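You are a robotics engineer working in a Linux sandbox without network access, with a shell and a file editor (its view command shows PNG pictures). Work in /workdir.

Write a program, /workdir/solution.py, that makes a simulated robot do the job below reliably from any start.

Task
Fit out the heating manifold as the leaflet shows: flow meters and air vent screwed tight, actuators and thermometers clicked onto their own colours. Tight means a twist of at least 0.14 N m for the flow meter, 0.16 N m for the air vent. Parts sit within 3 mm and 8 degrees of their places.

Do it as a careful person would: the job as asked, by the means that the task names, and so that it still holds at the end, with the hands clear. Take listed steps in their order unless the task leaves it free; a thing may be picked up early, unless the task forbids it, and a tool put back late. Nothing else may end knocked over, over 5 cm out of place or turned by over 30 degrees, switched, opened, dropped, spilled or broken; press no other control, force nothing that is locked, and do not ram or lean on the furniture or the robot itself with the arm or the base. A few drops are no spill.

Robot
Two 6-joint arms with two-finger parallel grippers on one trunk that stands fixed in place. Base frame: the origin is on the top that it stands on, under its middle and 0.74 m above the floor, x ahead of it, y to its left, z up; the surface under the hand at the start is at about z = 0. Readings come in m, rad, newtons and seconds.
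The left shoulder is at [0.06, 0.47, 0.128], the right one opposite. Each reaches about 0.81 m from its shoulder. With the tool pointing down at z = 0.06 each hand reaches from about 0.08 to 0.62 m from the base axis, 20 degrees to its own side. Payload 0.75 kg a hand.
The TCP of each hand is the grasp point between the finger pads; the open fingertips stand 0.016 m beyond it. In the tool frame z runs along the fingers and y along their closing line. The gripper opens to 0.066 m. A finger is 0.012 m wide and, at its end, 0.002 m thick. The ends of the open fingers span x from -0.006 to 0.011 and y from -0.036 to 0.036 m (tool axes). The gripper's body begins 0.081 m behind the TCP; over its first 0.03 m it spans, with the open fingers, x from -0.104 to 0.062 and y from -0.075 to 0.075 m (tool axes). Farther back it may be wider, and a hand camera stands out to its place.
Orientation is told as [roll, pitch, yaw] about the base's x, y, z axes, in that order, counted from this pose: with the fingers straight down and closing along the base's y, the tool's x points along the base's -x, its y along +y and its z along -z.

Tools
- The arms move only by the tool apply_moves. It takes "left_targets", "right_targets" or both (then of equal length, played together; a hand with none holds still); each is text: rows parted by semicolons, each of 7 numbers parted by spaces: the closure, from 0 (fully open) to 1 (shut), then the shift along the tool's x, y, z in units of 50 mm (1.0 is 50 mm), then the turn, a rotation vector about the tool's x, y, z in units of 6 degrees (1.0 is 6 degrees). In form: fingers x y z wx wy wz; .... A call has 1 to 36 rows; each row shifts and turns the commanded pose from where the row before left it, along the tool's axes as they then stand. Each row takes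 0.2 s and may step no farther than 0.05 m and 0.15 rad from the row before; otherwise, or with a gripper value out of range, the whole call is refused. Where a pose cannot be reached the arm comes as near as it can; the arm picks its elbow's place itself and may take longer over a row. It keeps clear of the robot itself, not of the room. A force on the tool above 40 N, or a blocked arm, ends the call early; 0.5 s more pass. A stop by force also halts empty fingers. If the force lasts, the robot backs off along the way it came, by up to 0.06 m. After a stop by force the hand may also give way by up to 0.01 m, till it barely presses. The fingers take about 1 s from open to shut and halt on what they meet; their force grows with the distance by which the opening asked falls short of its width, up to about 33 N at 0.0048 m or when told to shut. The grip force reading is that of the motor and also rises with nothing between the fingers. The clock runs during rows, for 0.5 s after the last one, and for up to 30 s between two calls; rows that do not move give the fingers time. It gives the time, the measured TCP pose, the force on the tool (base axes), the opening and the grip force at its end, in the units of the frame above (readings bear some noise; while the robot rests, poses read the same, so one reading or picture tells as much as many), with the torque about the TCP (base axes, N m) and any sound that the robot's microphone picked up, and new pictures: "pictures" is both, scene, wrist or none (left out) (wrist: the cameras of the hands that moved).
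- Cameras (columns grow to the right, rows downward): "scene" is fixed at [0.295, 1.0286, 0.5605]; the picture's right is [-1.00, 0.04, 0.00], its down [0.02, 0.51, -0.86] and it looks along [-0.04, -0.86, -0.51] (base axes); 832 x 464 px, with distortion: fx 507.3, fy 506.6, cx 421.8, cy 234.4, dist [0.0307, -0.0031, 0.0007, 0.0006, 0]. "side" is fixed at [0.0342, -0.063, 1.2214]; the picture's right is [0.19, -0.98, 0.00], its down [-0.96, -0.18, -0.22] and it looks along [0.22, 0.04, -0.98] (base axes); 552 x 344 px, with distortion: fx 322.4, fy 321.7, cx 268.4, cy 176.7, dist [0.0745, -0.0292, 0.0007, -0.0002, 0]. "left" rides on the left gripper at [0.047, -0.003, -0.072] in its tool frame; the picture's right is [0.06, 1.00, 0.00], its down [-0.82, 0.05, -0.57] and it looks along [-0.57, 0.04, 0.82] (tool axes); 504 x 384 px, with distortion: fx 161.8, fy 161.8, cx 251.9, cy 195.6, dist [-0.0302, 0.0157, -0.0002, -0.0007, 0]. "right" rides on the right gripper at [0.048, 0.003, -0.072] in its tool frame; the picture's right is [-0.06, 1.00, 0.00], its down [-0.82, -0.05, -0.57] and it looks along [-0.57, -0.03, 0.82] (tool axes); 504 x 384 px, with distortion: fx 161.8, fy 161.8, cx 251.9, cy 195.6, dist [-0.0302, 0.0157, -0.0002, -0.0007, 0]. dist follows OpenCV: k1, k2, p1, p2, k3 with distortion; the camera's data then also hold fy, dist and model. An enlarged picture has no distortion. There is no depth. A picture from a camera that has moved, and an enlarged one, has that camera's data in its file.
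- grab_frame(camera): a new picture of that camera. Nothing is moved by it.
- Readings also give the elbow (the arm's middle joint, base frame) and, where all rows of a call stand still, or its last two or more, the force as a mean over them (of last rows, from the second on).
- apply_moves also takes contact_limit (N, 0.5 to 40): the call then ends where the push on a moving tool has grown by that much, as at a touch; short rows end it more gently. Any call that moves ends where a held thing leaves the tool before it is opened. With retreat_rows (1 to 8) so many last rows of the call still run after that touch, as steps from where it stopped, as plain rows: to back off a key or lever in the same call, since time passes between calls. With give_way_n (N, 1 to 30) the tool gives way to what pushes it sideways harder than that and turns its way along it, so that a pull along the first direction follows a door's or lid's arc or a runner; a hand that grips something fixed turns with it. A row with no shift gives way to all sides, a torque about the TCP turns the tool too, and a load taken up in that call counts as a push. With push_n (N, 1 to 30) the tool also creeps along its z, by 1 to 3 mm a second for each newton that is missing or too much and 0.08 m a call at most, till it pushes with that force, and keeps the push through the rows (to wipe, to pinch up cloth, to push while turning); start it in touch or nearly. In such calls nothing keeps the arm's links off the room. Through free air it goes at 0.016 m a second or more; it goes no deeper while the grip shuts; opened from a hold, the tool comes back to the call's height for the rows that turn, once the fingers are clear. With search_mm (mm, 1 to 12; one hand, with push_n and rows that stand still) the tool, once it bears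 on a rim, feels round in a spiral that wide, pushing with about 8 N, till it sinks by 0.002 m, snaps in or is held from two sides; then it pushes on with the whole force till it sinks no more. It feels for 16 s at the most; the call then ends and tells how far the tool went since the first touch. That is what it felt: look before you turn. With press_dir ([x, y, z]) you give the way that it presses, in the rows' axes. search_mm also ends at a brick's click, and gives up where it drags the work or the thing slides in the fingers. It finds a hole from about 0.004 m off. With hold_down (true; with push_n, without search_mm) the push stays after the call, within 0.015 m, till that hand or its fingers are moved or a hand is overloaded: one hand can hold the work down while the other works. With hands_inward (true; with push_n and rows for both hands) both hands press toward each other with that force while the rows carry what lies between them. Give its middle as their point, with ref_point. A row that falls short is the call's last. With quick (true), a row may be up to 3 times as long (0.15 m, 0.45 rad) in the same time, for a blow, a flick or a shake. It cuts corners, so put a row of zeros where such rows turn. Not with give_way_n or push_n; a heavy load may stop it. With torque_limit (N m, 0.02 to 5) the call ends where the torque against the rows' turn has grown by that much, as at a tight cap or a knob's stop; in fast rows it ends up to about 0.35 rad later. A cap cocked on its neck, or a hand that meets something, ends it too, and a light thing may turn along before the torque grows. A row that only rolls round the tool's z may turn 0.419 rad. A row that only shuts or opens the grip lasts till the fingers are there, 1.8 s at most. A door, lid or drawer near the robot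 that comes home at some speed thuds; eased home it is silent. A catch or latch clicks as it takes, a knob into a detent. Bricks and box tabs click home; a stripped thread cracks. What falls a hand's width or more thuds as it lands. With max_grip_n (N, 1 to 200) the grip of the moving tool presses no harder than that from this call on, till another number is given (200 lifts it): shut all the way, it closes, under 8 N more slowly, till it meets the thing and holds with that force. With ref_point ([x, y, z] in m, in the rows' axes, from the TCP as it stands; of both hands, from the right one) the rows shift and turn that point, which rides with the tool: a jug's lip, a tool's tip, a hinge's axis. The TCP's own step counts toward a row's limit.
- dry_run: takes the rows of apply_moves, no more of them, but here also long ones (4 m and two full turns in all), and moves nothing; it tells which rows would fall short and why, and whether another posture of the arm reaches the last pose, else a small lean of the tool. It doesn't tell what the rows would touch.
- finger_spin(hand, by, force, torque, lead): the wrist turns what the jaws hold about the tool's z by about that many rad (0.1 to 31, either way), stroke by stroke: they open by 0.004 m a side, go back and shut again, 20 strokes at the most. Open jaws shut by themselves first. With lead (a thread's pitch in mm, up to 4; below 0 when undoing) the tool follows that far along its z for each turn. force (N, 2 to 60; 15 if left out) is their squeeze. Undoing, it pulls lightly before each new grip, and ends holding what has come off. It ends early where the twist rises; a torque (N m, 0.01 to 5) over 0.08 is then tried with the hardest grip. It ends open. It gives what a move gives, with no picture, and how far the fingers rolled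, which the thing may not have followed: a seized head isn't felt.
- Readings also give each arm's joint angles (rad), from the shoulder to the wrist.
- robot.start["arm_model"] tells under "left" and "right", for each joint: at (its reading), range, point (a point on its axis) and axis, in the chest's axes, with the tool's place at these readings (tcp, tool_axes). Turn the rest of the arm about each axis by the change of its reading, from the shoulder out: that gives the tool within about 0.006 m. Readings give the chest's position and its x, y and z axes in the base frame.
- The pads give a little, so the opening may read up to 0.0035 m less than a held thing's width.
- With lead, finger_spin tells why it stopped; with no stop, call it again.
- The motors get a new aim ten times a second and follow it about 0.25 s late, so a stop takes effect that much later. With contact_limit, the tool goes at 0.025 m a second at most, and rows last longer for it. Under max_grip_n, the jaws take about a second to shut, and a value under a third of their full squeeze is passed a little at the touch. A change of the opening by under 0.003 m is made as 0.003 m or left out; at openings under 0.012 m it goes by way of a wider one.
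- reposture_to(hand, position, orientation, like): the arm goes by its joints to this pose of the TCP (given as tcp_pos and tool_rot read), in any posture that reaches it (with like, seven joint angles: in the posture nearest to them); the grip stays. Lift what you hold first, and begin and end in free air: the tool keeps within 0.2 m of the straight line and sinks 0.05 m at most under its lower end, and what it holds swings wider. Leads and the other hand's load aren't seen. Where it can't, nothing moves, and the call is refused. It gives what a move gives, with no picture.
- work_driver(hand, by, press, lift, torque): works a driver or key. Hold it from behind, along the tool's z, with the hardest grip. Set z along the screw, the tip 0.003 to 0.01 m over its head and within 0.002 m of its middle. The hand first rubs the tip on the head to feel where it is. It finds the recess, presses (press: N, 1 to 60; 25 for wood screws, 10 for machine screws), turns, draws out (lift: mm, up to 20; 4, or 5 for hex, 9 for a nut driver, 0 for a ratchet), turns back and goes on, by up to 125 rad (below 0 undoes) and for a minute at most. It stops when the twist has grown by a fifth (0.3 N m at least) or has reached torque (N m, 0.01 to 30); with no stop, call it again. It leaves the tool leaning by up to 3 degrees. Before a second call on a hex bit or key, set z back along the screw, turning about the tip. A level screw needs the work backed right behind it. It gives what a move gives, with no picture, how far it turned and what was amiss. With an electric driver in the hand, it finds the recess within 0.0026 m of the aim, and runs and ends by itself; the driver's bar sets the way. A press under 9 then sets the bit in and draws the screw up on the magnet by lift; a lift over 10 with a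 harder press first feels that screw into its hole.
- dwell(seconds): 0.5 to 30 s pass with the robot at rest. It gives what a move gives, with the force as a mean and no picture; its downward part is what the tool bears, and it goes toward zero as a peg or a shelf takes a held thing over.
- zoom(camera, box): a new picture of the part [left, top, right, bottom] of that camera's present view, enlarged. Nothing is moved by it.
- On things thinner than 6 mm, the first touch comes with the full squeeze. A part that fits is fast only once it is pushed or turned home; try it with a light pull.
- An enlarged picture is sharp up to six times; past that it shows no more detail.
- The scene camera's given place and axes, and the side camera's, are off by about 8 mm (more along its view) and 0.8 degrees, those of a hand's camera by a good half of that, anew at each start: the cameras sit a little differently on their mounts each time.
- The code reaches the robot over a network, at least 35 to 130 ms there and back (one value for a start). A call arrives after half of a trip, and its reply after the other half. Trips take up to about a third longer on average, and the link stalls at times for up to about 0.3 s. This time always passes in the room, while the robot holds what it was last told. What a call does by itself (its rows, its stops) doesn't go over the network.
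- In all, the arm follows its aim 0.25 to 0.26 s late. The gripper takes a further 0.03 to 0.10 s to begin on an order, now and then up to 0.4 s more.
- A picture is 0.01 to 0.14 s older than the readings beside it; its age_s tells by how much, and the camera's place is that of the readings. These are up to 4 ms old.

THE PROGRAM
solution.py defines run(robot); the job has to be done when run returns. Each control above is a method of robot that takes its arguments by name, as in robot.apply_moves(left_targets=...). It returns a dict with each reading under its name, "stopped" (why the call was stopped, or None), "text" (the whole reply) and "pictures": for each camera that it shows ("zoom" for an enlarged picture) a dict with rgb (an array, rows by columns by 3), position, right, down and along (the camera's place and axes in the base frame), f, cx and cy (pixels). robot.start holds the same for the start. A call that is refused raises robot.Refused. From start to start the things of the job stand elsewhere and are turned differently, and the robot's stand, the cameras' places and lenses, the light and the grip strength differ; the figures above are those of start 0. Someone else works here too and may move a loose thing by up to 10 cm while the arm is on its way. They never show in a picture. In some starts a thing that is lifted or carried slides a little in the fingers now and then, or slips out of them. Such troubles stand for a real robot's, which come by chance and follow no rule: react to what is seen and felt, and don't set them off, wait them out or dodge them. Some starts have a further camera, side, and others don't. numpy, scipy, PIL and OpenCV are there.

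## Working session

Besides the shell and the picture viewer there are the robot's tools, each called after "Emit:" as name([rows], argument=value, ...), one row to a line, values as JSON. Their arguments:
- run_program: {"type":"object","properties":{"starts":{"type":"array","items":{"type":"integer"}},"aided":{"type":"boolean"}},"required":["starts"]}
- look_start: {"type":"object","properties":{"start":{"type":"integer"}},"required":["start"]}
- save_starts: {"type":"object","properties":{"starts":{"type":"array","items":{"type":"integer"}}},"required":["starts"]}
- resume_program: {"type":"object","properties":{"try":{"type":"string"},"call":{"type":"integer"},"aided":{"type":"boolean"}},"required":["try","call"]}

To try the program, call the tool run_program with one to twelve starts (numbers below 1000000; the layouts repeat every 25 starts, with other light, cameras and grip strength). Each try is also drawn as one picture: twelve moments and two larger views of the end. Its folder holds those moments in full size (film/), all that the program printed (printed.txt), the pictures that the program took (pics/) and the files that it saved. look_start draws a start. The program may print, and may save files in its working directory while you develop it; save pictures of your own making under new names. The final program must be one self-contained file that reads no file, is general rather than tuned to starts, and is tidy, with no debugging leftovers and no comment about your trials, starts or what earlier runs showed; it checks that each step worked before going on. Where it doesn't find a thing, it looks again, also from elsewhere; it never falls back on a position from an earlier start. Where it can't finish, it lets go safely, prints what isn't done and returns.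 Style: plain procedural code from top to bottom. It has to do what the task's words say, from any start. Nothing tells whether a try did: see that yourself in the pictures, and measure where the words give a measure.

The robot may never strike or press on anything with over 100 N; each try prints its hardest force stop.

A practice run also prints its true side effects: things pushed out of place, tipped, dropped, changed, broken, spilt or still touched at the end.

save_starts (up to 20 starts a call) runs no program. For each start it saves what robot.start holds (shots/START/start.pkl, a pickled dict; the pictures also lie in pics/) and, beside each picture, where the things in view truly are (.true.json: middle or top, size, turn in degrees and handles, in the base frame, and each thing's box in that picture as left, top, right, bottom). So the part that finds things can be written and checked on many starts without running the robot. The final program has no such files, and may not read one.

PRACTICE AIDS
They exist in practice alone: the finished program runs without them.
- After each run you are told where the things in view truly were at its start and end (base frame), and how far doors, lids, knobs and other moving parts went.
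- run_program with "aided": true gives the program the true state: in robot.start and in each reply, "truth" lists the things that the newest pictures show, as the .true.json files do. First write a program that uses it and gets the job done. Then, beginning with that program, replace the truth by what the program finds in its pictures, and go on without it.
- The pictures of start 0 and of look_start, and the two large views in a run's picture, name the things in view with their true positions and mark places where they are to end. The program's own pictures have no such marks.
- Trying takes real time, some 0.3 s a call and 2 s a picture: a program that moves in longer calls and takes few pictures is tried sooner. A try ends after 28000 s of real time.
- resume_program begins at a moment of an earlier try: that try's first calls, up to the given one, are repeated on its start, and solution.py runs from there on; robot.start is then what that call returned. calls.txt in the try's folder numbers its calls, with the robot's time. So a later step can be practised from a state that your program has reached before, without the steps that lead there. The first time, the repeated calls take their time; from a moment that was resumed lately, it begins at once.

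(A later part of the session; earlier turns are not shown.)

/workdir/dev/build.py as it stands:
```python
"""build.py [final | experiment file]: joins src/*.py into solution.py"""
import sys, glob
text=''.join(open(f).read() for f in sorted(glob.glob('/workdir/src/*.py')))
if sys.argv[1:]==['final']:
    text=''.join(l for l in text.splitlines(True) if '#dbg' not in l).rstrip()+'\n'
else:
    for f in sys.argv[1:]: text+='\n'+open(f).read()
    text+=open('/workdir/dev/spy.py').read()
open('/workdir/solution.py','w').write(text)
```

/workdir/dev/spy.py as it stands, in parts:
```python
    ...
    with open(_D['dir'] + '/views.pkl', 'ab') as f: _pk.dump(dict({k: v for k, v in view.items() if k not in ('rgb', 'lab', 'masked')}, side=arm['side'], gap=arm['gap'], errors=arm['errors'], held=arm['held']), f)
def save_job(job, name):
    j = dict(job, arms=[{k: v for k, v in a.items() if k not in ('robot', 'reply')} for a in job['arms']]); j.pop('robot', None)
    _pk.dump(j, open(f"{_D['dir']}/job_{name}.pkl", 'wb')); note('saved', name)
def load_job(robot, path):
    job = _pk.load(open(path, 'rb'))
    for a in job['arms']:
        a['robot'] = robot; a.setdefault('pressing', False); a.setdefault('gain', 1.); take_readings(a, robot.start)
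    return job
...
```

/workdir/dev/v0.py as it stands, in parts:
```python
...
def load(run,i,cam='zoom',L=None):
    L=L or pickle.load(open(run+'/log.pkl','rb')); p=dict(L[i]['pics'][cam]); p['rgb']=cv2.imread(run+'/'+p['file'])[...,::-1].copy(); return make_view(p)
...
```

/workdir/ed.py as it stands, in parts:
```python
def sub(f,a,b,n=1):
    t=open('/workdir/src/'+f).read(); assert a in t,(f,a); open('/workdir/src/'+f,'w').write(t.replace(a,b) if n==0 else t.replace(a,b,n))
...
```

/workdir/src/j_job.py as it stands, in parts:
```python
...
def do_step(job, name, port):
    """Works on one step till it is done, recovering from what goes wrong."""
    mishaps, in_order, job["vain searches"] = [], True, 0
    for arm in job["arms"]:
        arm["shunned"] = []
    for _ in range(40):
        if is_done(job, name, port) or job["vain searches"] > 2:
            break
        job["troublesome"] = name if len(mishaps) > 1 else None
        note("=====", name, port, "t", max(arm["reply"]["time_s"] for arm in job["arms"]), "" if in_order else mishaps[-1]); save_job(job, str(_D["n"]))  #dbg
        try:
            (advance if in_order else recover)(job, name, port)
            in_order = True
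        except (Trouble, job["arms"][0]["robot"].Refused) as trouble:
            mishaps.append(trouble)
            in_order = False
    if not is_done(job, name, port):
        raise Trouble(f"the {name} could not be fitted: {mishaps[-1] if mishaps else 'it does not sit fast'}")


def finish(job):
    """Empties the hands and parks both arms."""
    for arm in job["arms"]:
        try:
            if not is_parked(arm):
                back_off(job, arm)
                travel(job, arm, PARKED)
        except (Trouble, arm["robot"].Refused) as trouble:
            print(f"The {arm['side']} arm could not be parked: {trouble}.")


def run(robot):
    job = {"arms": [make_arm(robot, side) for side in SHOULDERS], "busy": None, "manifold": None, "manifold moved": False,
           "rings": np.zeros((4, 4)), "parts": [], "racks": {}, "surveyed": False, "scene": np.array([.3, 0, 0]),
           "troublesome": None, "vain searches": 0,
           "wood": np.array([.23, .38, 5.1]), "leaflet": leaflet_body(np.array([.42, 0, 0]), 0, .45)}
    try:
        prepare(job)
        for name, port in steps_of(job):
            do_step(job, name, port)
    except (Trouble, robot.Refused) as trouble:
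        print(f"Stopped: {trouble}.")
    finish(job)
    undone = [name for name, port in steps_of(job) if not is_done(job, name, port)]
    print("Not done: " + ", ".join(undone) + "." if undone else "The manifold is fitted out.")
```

```bash
cd /workdir && python3 dev/build.py final && wc solution.py && grep -nE "note\(|show\(|#dbg|open\(|pickle|_D\[|truth|print\(|imwrite" solution.py; awk 'length>124{print FILENAME": "FNR": "length}' solution.py; python3 - <<'E'
import ast,collections,builtins
src=open('/workdir/solution.py').read(); t=ast.parse(src)
names=collections.Counter(n.id for n in ast.walk(t) if isinstance(n,ast.Name) and isinstance(n.ctx,ast.Load))
top=[n.name for n in t.body if isinstance(n,(ast.FunctionDef,ast.ClassDef))]+[x.id for n in t.body if isinstance(n,ast.Assign) for tg in n.targets for x in ast.walk(tg) if isinstance(x,ast.Name)]
imports=[a.asname or a.name for n in t.body if isinstance(n,(ast.Import,ast.ImportFrom)) for a in n.names]
print('unused top:',[n for n in top+imports if not names[n]])
for f in t.body:
    if isinstance(f,ast.FunctionDef):
        st={n.id for n in ast.walk(f) if isinstance(n,ast.Name) and isinstance(n.ctx,ast.Store)}|{a.arg for n in ast.walk(f) if isinstance(n,ast.arguments) for a in n.args+([n.kwarg] if n.kwarg else [])}|{n.name for n in ast.walk(f) if isinstance(n,(ast.ExceptHandler,ast.FunctionDef)) and n.name and n is not f}
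        ld={n.id for n in ast.walk(f) if isinstance(n,ast.Name) and isinstance(n.ctx,ast.Load)}
        if st-ld-{'_'}: print(f.name,'unused',st-ld-{'_'})
        und=ld-st-set(top)-set(imports)-set(dir(builtins))
        if und: print(f.name,'UNDEFINED',und)
        if st&set(top+imports): print(f.name,'shadows',st&set(top+imports))
E
python3 -c "
import time; t=time.time(); import solution; print('import ok',time.time()-t)"; rm -rf __pycache__; sed -n '/^# -* finding/,/^# -* choosing/p' solution.py | head -320
```

```text
  2145  14246 109767 solution.py
2129:            print(f"The {arm['side']} arm could not be parked: {trouble}.")
2142:        print(f"Stopped: {trouble}.")
2145:    print("Not done: " + ", ".join(undone) + "." if undone else "The manifold is fitted out.")
unused top: ['run']
grid UNDEFINED {'values'}
make_shape shadows {'look'}
likeness shadows {'look'}
plan_view shadows {'look'}
viewpoints shadows {'roll'}
guess_ports shadows {'look'}
stamp shadows {'look'}
guesses_at shadows {'look'}
colour_match shadows {'look'}
lure_of shadows {'look'}
plan_staging shadows {'pick', 'mount'}
plan_carry shadows {'pick'}
import ok 0.7200186252593994
# ---------------------------------------------------------------- finding the leaflet and the loose parts

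SEARCH_LEVEL = .015
SEARCH_SPOTS = np.column_stack(grid(np.arange(0, .7, .02), np.arange(-.76, .7, .02), [SEARCH_LEVEL]))


def find_leaflet(job):
    """Finds the leaflet's foot as the near edge of a wide white patch behind the manifold."""
    centre, white, tried = job["manifold"][0] * [1, 1, 0] + [.24, 0, 0], 0, []
    x, y = np.meshgrid(np.arange(-60, 61) * CELL, np.arange(-140, 141) * CELL)
    headings = np.radians(np.arange(-18, 19, 1.5))
    for count, arm in enumerate(job["arms"][::-1] * 3):
        view = view_from_above(job, arm, centre + SHOULDERS[arm["side"]] * [0, .3, 0] - [.03, 0, 0], .33, .3, tried)
        if not view:
            continue
        plan = plan_view(job, view, centre, .46, 0)
        white = white + np.maximum(plan["maps"]["white"], plan["maps"]["grey"])
        scores = []
        for heading in headings:
            behind, along = x * np.cos(heading) + y * np.sin(heading), abs(y * np.cos(heading) - x * np.sin(heading))
            edge = np.where((behind > 0) & (along < .215), 1, -1) * (abs(behind) < .025) * (along < .25)
            scores.append(cv2.matchTemplate(np.clip(white, -1, 1), np.float32(edge / abs(edge).sum()), cv2.TM_CCORR))
        k, row, column = np.unravel_index(np.argmax(scores), np.shape(scores))
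        if count and scores[k][row, column] > .7:
            job["leaflet"] = leaflet_body(spot_of(plan, [column + 60, row + 140]), headings[k], .225)
            return
    raise Trouble("the leaflet is not found")


def match_holes(dark, holes):
    """Where these holes best fit a map of dark spots: the mean and the least darkness, the map's cell, and the heading."""
    margin, options = 48, []
    span = len(dark) - 2 * margin
    for heading in np.radians(np.arange(-24, 25, 1.5)):
        cells = np.round(np.array(holes) / 1000 @ about(2, heading)[:2, :2].T / CELL).astype(int) + margin
        layers = np.array([dark[row:row + span, column:column + span] for column, row in cells])
        row, column = np.unravel_index(layers.sum(0).argmax(), (span, span))
        darkness = layers[:, row, column]
        options.append((darkness.mean(), darkness.min(), (column + margin, row + margin), heading))
    return max(options)


def find_rack(job, number):
    """Finds a wooden rack beside the manifold by its holes."""
    place, half, holes = RACKS[number]
    centre, dark, tried = job["manifold"][0] * [1, 1, 0] + [*np.divide(place, 1000), RACK_HEIGHT], 0, []
    off = np.hypot(*np.mgrid[-6:7, -6:7]) * CELL
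    for count in range(4):
        view = view_from_above(job, nearer_arm(job, centre), centre, .26, .17, tried)
        if not view:
            continue
        plan = plan_view(job, without_fixtures(job, view), centre, .2, RACK_HEIGHT)
        around = cv2.erode(plan["light"], np.uint8(abs(off - .011) < .001))
        dark = np.maximum(dark, cv2.GaussianBlur(np.clip(around - plan["light"], 0, 1), (0, 0), 1.5))
        mean, least, cell, heading = match_holes(dark, holes)
        if least > .15 or (count == 3 and mean > .2):
            body = box(spot_of(plan, cell), [*np.divide(half, 1000), RACK_HEIGHT], about(2, heading))
            job["racks"][number] = dict(body, slack=.001)
            return


def without_fixtures(job, view):
    """The view with all that is tall and in its place masked out."""
    masked = view["masked"].copy()
    hulls = [hull_of(part) for part in job["parts"] if "port" in part]
    for body in fixed_bodies(job):
        half = body["half"]
        if len(half) == 3:
            corners = np.column_stack(grid(*[[-1, 1]] * 3)) * half
        else:
            angle, end = grid(np.arange(12) * np.pi / 6, [-1, 1])
            corners = np.column_stack([half[0] * np.cos(angle), half[0] * np.sin(angle), half[1] * end])
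        hulls.append(np.maximum(body["centre"] + corners @ body["R"].T, [-9, -9, 0]))
    for hull in hulls:
        paint_hull(view, masked, hull, 1)
    return dict(view, masked=masked)


def looks_of(shape, R):
    """How the points of the skin look in these axes. Steel mirrors the table unless it faces upward."""
    _, normals, _, looks = shape["skin"]
    return np.where(np.char.startswith(looks, "steel"), np.where(normals @ R[2] > .4, "grey", "steel"), looks)


def stamp(plan, part, half):
    """For each look of the part, how much it would cover of the plan's cells round the part's middle."""
    shape, R = SHAPES[part["name"]], frame_of(part["axis"])
    (points, normals, areas, _), looks = shape["skin"], looks_of(shape, R)
    eye = (plan["eye"] - part["foot"]) @ R
    facing = (normals * unit(eye - points)).sum(1)
    seen = (facing > 0) & (looks != "steel")
    seen[seen] = ~hidden(shape, points[seen], eye)
    points, looks = part["foot"] + points[seen] @ R.T, looks[seen]
    rays = unit(plan["eye"] - points)
    flat = points - rays * ((points[:, 2] - plan["level"]) / rays[:, 2])[:, None]
    columns, rows = np.clip(np.round((flat - middle(part))[:, :2] / CELL).astype(int) + half, 0, 2 * half).T
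    cells, weights, size = rows * (2 * half + 1) + columns, (facing * areas)[seen] / rays[:, 2] / CELL ** 2, 2 * half + 1
    return {look: np.float32(np.bincount(cells[looks == look], weights[looks == look], size * size)).reshape(size, size)
            for look in set(looks)}


def guesses_at(job, plan, row, column, names, leans, slack):
    """The parts, resting at these leans, whose colours would best explain the plan within slack cells of this one."""
    half, reach = 24, 14
    inner = slice(half - reach, half + reach + 1)
    windows = {look: np.pad(cells, half + reach)[row:row + 2 * (half + reach) + 1, column:column + 2 * (half + reach) + 1]
               for look, cells in plan["maps"].items()}
    spot, guesses = spot_of(plan, [column, row]), []
    levels = [0] + [RACK_HEIGHT] * any(distance_to(rack, spot) < .005 for rack in job["racks"].values())
    for name in names:
        if (windows.get(name.split()[0], windows["brass"] * 0 + 1) > 0).sum() < 12:
            continue
        for lean, level in zip(*grid(leans[name.split()[-1]], levels)):
            best = -np.inf, None
            for heading in np.arange(20) * np.pi / 10 if lean % 180 else [0]:
                part = raised(resting(name, np.radians(lean), heading, spot), level)
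                cells = stamp(plan, part, half)
                score = sum(cv2.matchTemplate(windows[look], weights, cv2.TM_CCORR) for look, weights in cells.items())
                covered = cv2.dilate(cv2.GaussianBlur(sum(cells.values()), (0, 0), 1.2), np.ones((2 * slack + 1,) * 2))
                score = np.where(covered[::-1, ::-1][inner, inner] > .3, score, -np.inf)
                shift = np.subtract(np.unravel_index(score.argmax(), score.shape)[::-1], reach) * CELL
                if score.max() > best[0]:
                    best = score.max(), dict(part, foot=part["foot"] + [*shift, 0])
            guesses.append(best)
    most = max([score for score, _ in guesses] + [20])
    return [part for score, part in sorted(guesses, key=lambda guess: -guess[0])[:5] if score > .7 * most]


def colour_match(job, view, part):
    """From -1 to 1, how well the picture's colours suit the part, its own colour, and wood round it."""
    shape, R = SHAPES[part["name"]], frame_of(part["axis"])
    (points, normals, areas, _), looks = shape["skin"], looks_of(shape, R)
    eye = (view["p"] - part["foot"]) @ R
    weights = np.maximum((normals * unit(eye - points)).sum(1), 0) * areas
    weights *= ~hidden(shape, points, eye) & (looks != "steel")
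    pixels = project(view, part["foot"] + points @ R.T)
    rim = cv2.convexHull(np.float32(pixels))[:, 0]
    rim = np.linspace(rim, np.roll(rim, 1, 0), 4).reshape(-1, 2)
    rim = rim + unit(rim - pixels.mean(0)) * .006 * view["f"] / norm(middle(part) - view["p"])
    pixels, looks = np.vstack([pixels, rim])[None], np.append(looks, ["wood"] * len(rim))
    weights = np.append(weights, [1e-5] * len(rim)) * unmasked(view, pixels)[0]
    alike = likeness(sample(tones_of(job, view), pixels)[0])
    suits = sum(np.where(looks == look, values, 0) for look, values in alike.items())
    regions = looks != "wood", looks == part["name"].split()[0], looks == "wood"
    return [(suits * weights)[region].sum() / (weights[region].sum() + 1e-5) for region in regions]


def overlap(part, other):
    return norm(middle(other) - middle(part)) < .022


def measure_loose(job, view, part, slack):
    """The part as this picture shows it near its supposed pose, with the trust that it deserves.

    Of parts that differ only in colour it is the one that all pictures so far speak for.
    """
    others = [other for other in job["parts"] if not overlap(part, other)]
    for reach, spread in ((slack, [slack, slack, .001, .06, .06, .2]), (.0015, [.002, .002, .0015, .06, .06, .1])):
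        found = fit(view, [part], middle(part), spread, reach, others, rounds=6)
        part = found["things"][0]
    matches = {name: colour_match(job, view, dict(part, name=name)) for name in NAMES if name.split()[-1] == kind_of(part)}
    votes = {name: part.get("votes", {part["name"]: .1}).get(name, 0) + match[1] for name, match in matches.items()}
    name = max(votes, key=votes.get)
    whole, own, around = matches[name]
    trust = found["quality"] + .6 * whole + .5 * min(own, 0) + .3 * min(around, 0) - 8 / (found["points"] + 8)
    return dict(part, name=name, votes=votes, trust=trust, sure=trust > 1 or part.get("sure", False),
                detail=view["f"] / norm(middle(part) - view["p"]))


def best_of(job, view, guesses, slack):
    """The guess that the picture bears out best. A middling one is tried again a little along its axis."""
    found = [measure_loose(job, view, guess, slack) for guess in guesses]
    for part in sorted(found, key=lambda part: -part["trust"])[:2]:
        if part["trust"] > .4 and max(other["trust"] for other in found) < 1.05 and abs(part["axis"][2]) < .7:
            for shift in np.outer([-.006, .006], part["axis"] * [1, 1, 0]):
                found.append(measure_loose(job, view, dict(part, foot=part["foot"] + shift), .002))
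    return max(found, key=lambda part: part["trust"], default=dict(trust=-1))


def part_at(job, view, plan, row, column, names, slack=0):
    """The part that best explains this cell of the plan. One that keeps giving trouble is tried at every slant."""
    found = best_of(job, view, guesses_at(job, plan, row, column, names, RESTS, slack), .003)
    if job["troublesome"] not in names or found["trust"] > 1:
        return found
    slanted = best_of(job, view, guesses_at(job, plan, row, column, [job["troublesome"]], SLANTS, slack), .003)
    return slanted if slanted["trust"] > max(found["trust"] + .15, .85) else found


def well_seen(view, points):
    """Which of these points on the table the view shows steeply and finely enough, and with room round them."""
    ring = np.array([[0, 0, 0], [.025, 0, 0], [-.025, 0, 0], [0, .025, 0], [0, -.025, 0]])
    clear = unmasked(view, project(view, points[:, None] + ring)).all(1)
    return clear & (unit(view["p"] - points)[:, 2] > .68) & ((points - view["p"]) @ view["R"][:, 2] / view["f"] < .0014)


def review_parts(job, view, plan, aim):
    """Measures the known loose parts anew and forgets those that are gone. Returns those that the view bears out."""
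    borne_out = []
    for part in [part for part in job["parts"] if "port" not in part and in_sight(view, part)]:
        found, in_full_view = best_of(job, view, [part], .004), part is aim or well_seen(view, middle(part)[None])[0]
        column, row = np.round((middle(part)[:2] - plan["corner"]) / CELL).astype(int)
        if found["trust"] < 1 and in_full_view and 0 <= min(row, column) <= max(row, column) < len(plan["seen"]):
            fresh = part_at(job, view, plan, row, column, [part["name"]], 6)
            lead = 0 if found["trust"] < .65 else .3 if found["sure"] else .1
            found = fresh if fresh["trust"] > found["trust"] + lead else found
        if found["trust"] > .65 and (in_full_view or found["detail"] > .8 * part["detail"]):
            part.update(found)
            borne_out.append(found)
        elif found["trust"] < .45 and in_full_view:
            forget(job, part)
    return borne_out


def lure_of(plan):
    """A map of how much each cell looks like a part with table round it."""
    colours = [cells for look, cells in plan["maps"].items() if look not in ("black", "glass", "wood")]
    table = cv2.morphologyEx(np.uint8(plan["maps"]["wood"] > .3), cv2.MORPH_OPEN, np.ones((7, 7), np.uint8))
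    table = cv2.morphologyEx(table, cv2.MORPH_CLOSE, cv2.getStructuringElement(cv2.MORPH_ELLIPSE, (45, 45)))
    return cv2.GaussianBlur(np.maximum(np.max(colours, 0), 0) * table, (0, 0), 2)


def note_parts(job, view, centre, half, aim=None):
    """Brings the list of loose parts up to date with what the view shows round the centre."""
    view = without_fixtures(job, view)
    plan = plan_view(job, view, centre, half, SEARCH_LEVEL)
    borne_out, lure = review_parts(job, view, plan, aim), lure_of(plan)
    x, y = np.meshgrid(*(plan["corner"][:, None] + np.arange(len(lure)) * CELL))
    pixels = project(view, np.dstack([x, y, np.full(lure.shape, SEARCH_LEVEL)]))
    for _ in range(20):
        taken = np.uint8(depth_map(dict(view, masked=0 * view["masked"]), job["parts"]) < 9)
        lure *= sample(cv2.dilate(taken, np.ones((9, 9), np.uint8)), pixels) == 0
        row, column = np.unravel_index(lure.argmax(), lure.shape)
        if lure[row, column] < .45:
            break
        cv2.circle(lure, (int(column), int(row)), 8, 0, -1)
        names = lacking([part for part in job["parts"] if "port" in part])
        found = part_at(job, view, plan, row, column, names)
        if found["trust"] > .65 and all(found["trust"] > rival["trust"] for rival in borne_out if overlap(rival, found)):
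            job["parts"] = [part for part in job["parts"] if "port" in part or not overlap(part, found)] + [found]
            borne_out.append(found)
    return view


def look_again(job, part, margin):
    """Measures a loose part, and what lies within the margin, in an enlarged picture, each time from another place."""
    view = view_from_above(job, nearer_arm(job, middle(part)), middle(part), .2, margin, part.setdefault("looks", []))
    if view:
        note_parts(job, view, middle(part), .15, part)


def forget(job, part):
    job["parts"] = [other for other in job["parts"] if other is not part]


def loose_parts(job, name):
    return [part for part in job["parts"] if part["name"] == name and "port" not in part]


def lacking(parts):
    """The names of which the kit has more than there are among these parts."""
    return [name for name in NAMES if sum(part["name"] == name for part in parts) < KIT.count(name)]


def survey(job, centre=None):
    """Looks for the parts of the kit till all are known: on the open table, in its nooks, and everywhere once more.

    It works outward from the centre, if one is given.
    """
    tried, room = [], np.min([distance_to(body, SEARCH_SPOTS) for body in fixed_bodies(job)], 0)
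    for unseen, distance in ((room > .04, .3), ((room > .005) & (room <= .04), .17), (room > .012, .3)):
        unseen &= np.min([norm(SEARCH_SPOTS - shoulder) for shoulder in SHOULDERS.values()], 0) < .74
        while unseen.sum() > 3:
            if not lacking(job["parts"]):
                return
            spots = SEARCH_SPOTS[unseen]
            crowd = np.exp(-(norm(spots[:, None] - spots) / .12) ** 2).sum(1)
            if centre is None:
                own_side = spots[:, 1] * SHOULDERS[job["busy"]][1] > 0
                target = spots[(np.minimum(crowd, 70) * np.where(own_side, 1, .15)).argmax()]
            else:
                target = spots[(np.minimum(crowd, 20) / (.1 + norm(spots - centre))).argmax()]
            view = view_from_above(job, nearer_arm(job, target), target, distance, distance - .07, tried)
            unseen &= norm(SEARCH_SPOTS - target) > .035
            if view:
                unseen &= ~well_seen(note_parts(job, view, target, distance), SEARCH_SPOTS)
    job["vain searches"] += bool(lacking(job["parts"]))


# ---------------------------------------------------------------- choosing grasps
```

```bash
cd /workdir && python3 - <<'E'
import re,glob
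for f in glob.glob('src/*.py')+['dev/spy.py','dev/rp.py']:
    t=o=open(f).read()
    for a,b in (('look','look_at'),('roll','roll_hand'),('pick','pick_up'),('mount','mount_held')):
        t=re.sub(r'(?<![\w.])'+a+r'\(',b+'(',t)
    if t!=o: open(f,'w').write(t)
E
grep -nw "look\|pick\|mount\|roll" dev/spy.py dev/build.py | head; cat > /tmp/e.py <<'E'
import sys; sys.path.insert(0,'/workdir')
from ed import *
sub('j_job.py','except (Trouble, job["arms"][0]["robot"].Refused) as trouble:','except job["faults"] as trouble:')
sub('j_job.py','except (Trouble, arm["robot"].Refused) as trouble:','except job["faults"] as trouble:')
sub('j_job.py','except (Trouble, robot.Refused) as trouble:','except job["faults"] as trouble:')
sub('j_job.py','''"troublesome": None, "vain searches": 0,''','''"troublesome": None, "vain searches": 0, "faults": (Trouble, robot.Refused, ValueError, cv2.error),''')
E
python3 /tmp/e.py; python3 dev/build.py final; awk 'length>124{print FILENAME": "FNR": "length": "$0}' solution.py; grep -n "look_at\b" solution.py | head -20; grep -n "Refused" solution.py
```

```text
619:def look_at(arm, points, margin):
875:    return look_at(arm, target, margin)
971:    view = look_at(arm, np.array([port["foot"] for port in ports_at(centre, R)]), reach)
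1579:        note_parts(job, look_at(arm, middle(part), .075), middle(part), .12, part)
1605:    note_parts(job, look_at(arm, middle(part), .075), middle(part), .12, part)
1680:        view = look_at(arm, np.vstack([hull_of(moved(before, *tool_pose(arm))), hull_of(raised(place, rise / 4))]), .012)
1857:    view = view or look_at(arm, np.vstack([hull_of(home), hull_of(raised(part, .005))]), .03)
2135:           "troublesome": None, "vain searches": 0, "faults": (Trouble, robot.Refused, ValueError, cv2.error),
```

```bash
cd /workdir && grep -n "def save_job" -A4 dev/spy.py; python3 - <<'E'
t=open('dev/spy.py').read()
t=t.replace("def save_job(job, ","def save_job(job, *a):\n    _save_job({k: v for k, v in job.items() if k != 'faults'}, *a)\ndef _save_job(job, ",1)
t=t.replace("    job = _pk.load(open(path, 'rb'))\n","    job = _pk.load(open(path, 'rb')); job['faults'] = (Trouble, robot.Refused)\n",1)
open('dev/spy.py','w').write(t)
E
python3 dev/build.py final && cp solution.py keep/final_v2.py && rm -rf keep/src_v4 && cp -r src keep/src_v4 && md5sum solution.py && tail -16 solution.py
```

```text
18:def save_job(job, name):
19-    j = dict(job, arms=[{k: v for k, v in a.items() if k not in ('robot', 'reply')} for a in job['arms']]); j.pop('robot', None)
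20-    _pk.dump(j, open(f"{_D['dir']}/job_{name}.pkl", 'wb')); note('saved', name)
21-def load_job(robot, path):
22-    job = _pk.load(open(path, 'rb'))
4cdc3129b57d910822853e3cb15b0a15  solution.py


def run(robot):
    job = {"arms": [make_arm(robot, side) for side in SHOULDERS], "busy": None, "manifold": None, "manifold moved": False,
           "rings": np.zeros((4, 4)), "parts": [], "racks": {}, "surveyed": False, "scene": np.array([.3, 0, 0]),
           "troublesome": None, "vain searches": 0, "faults": (Trouble, robot.Refused, ValueError, cv2.error),
           "wood": np.array([.23, .38, 5.1]), "leaflet": leaflet_body(np.array([.42, 0, 0]), 0, .45)}
    try:
        prepare(job)
        for name, port in steps_of(job):
            do_step(job, name, port)
    except job["faults"] as trouble:
        print(f"Stopped: {trouble}.")
    finish(job)
    undone = [name for name, port in steps_of(job) if not is_done(job, name, port)]
    print("Not done: " + ", ".join(undone) + "." if undone else "The manifold is fitted out.")
```

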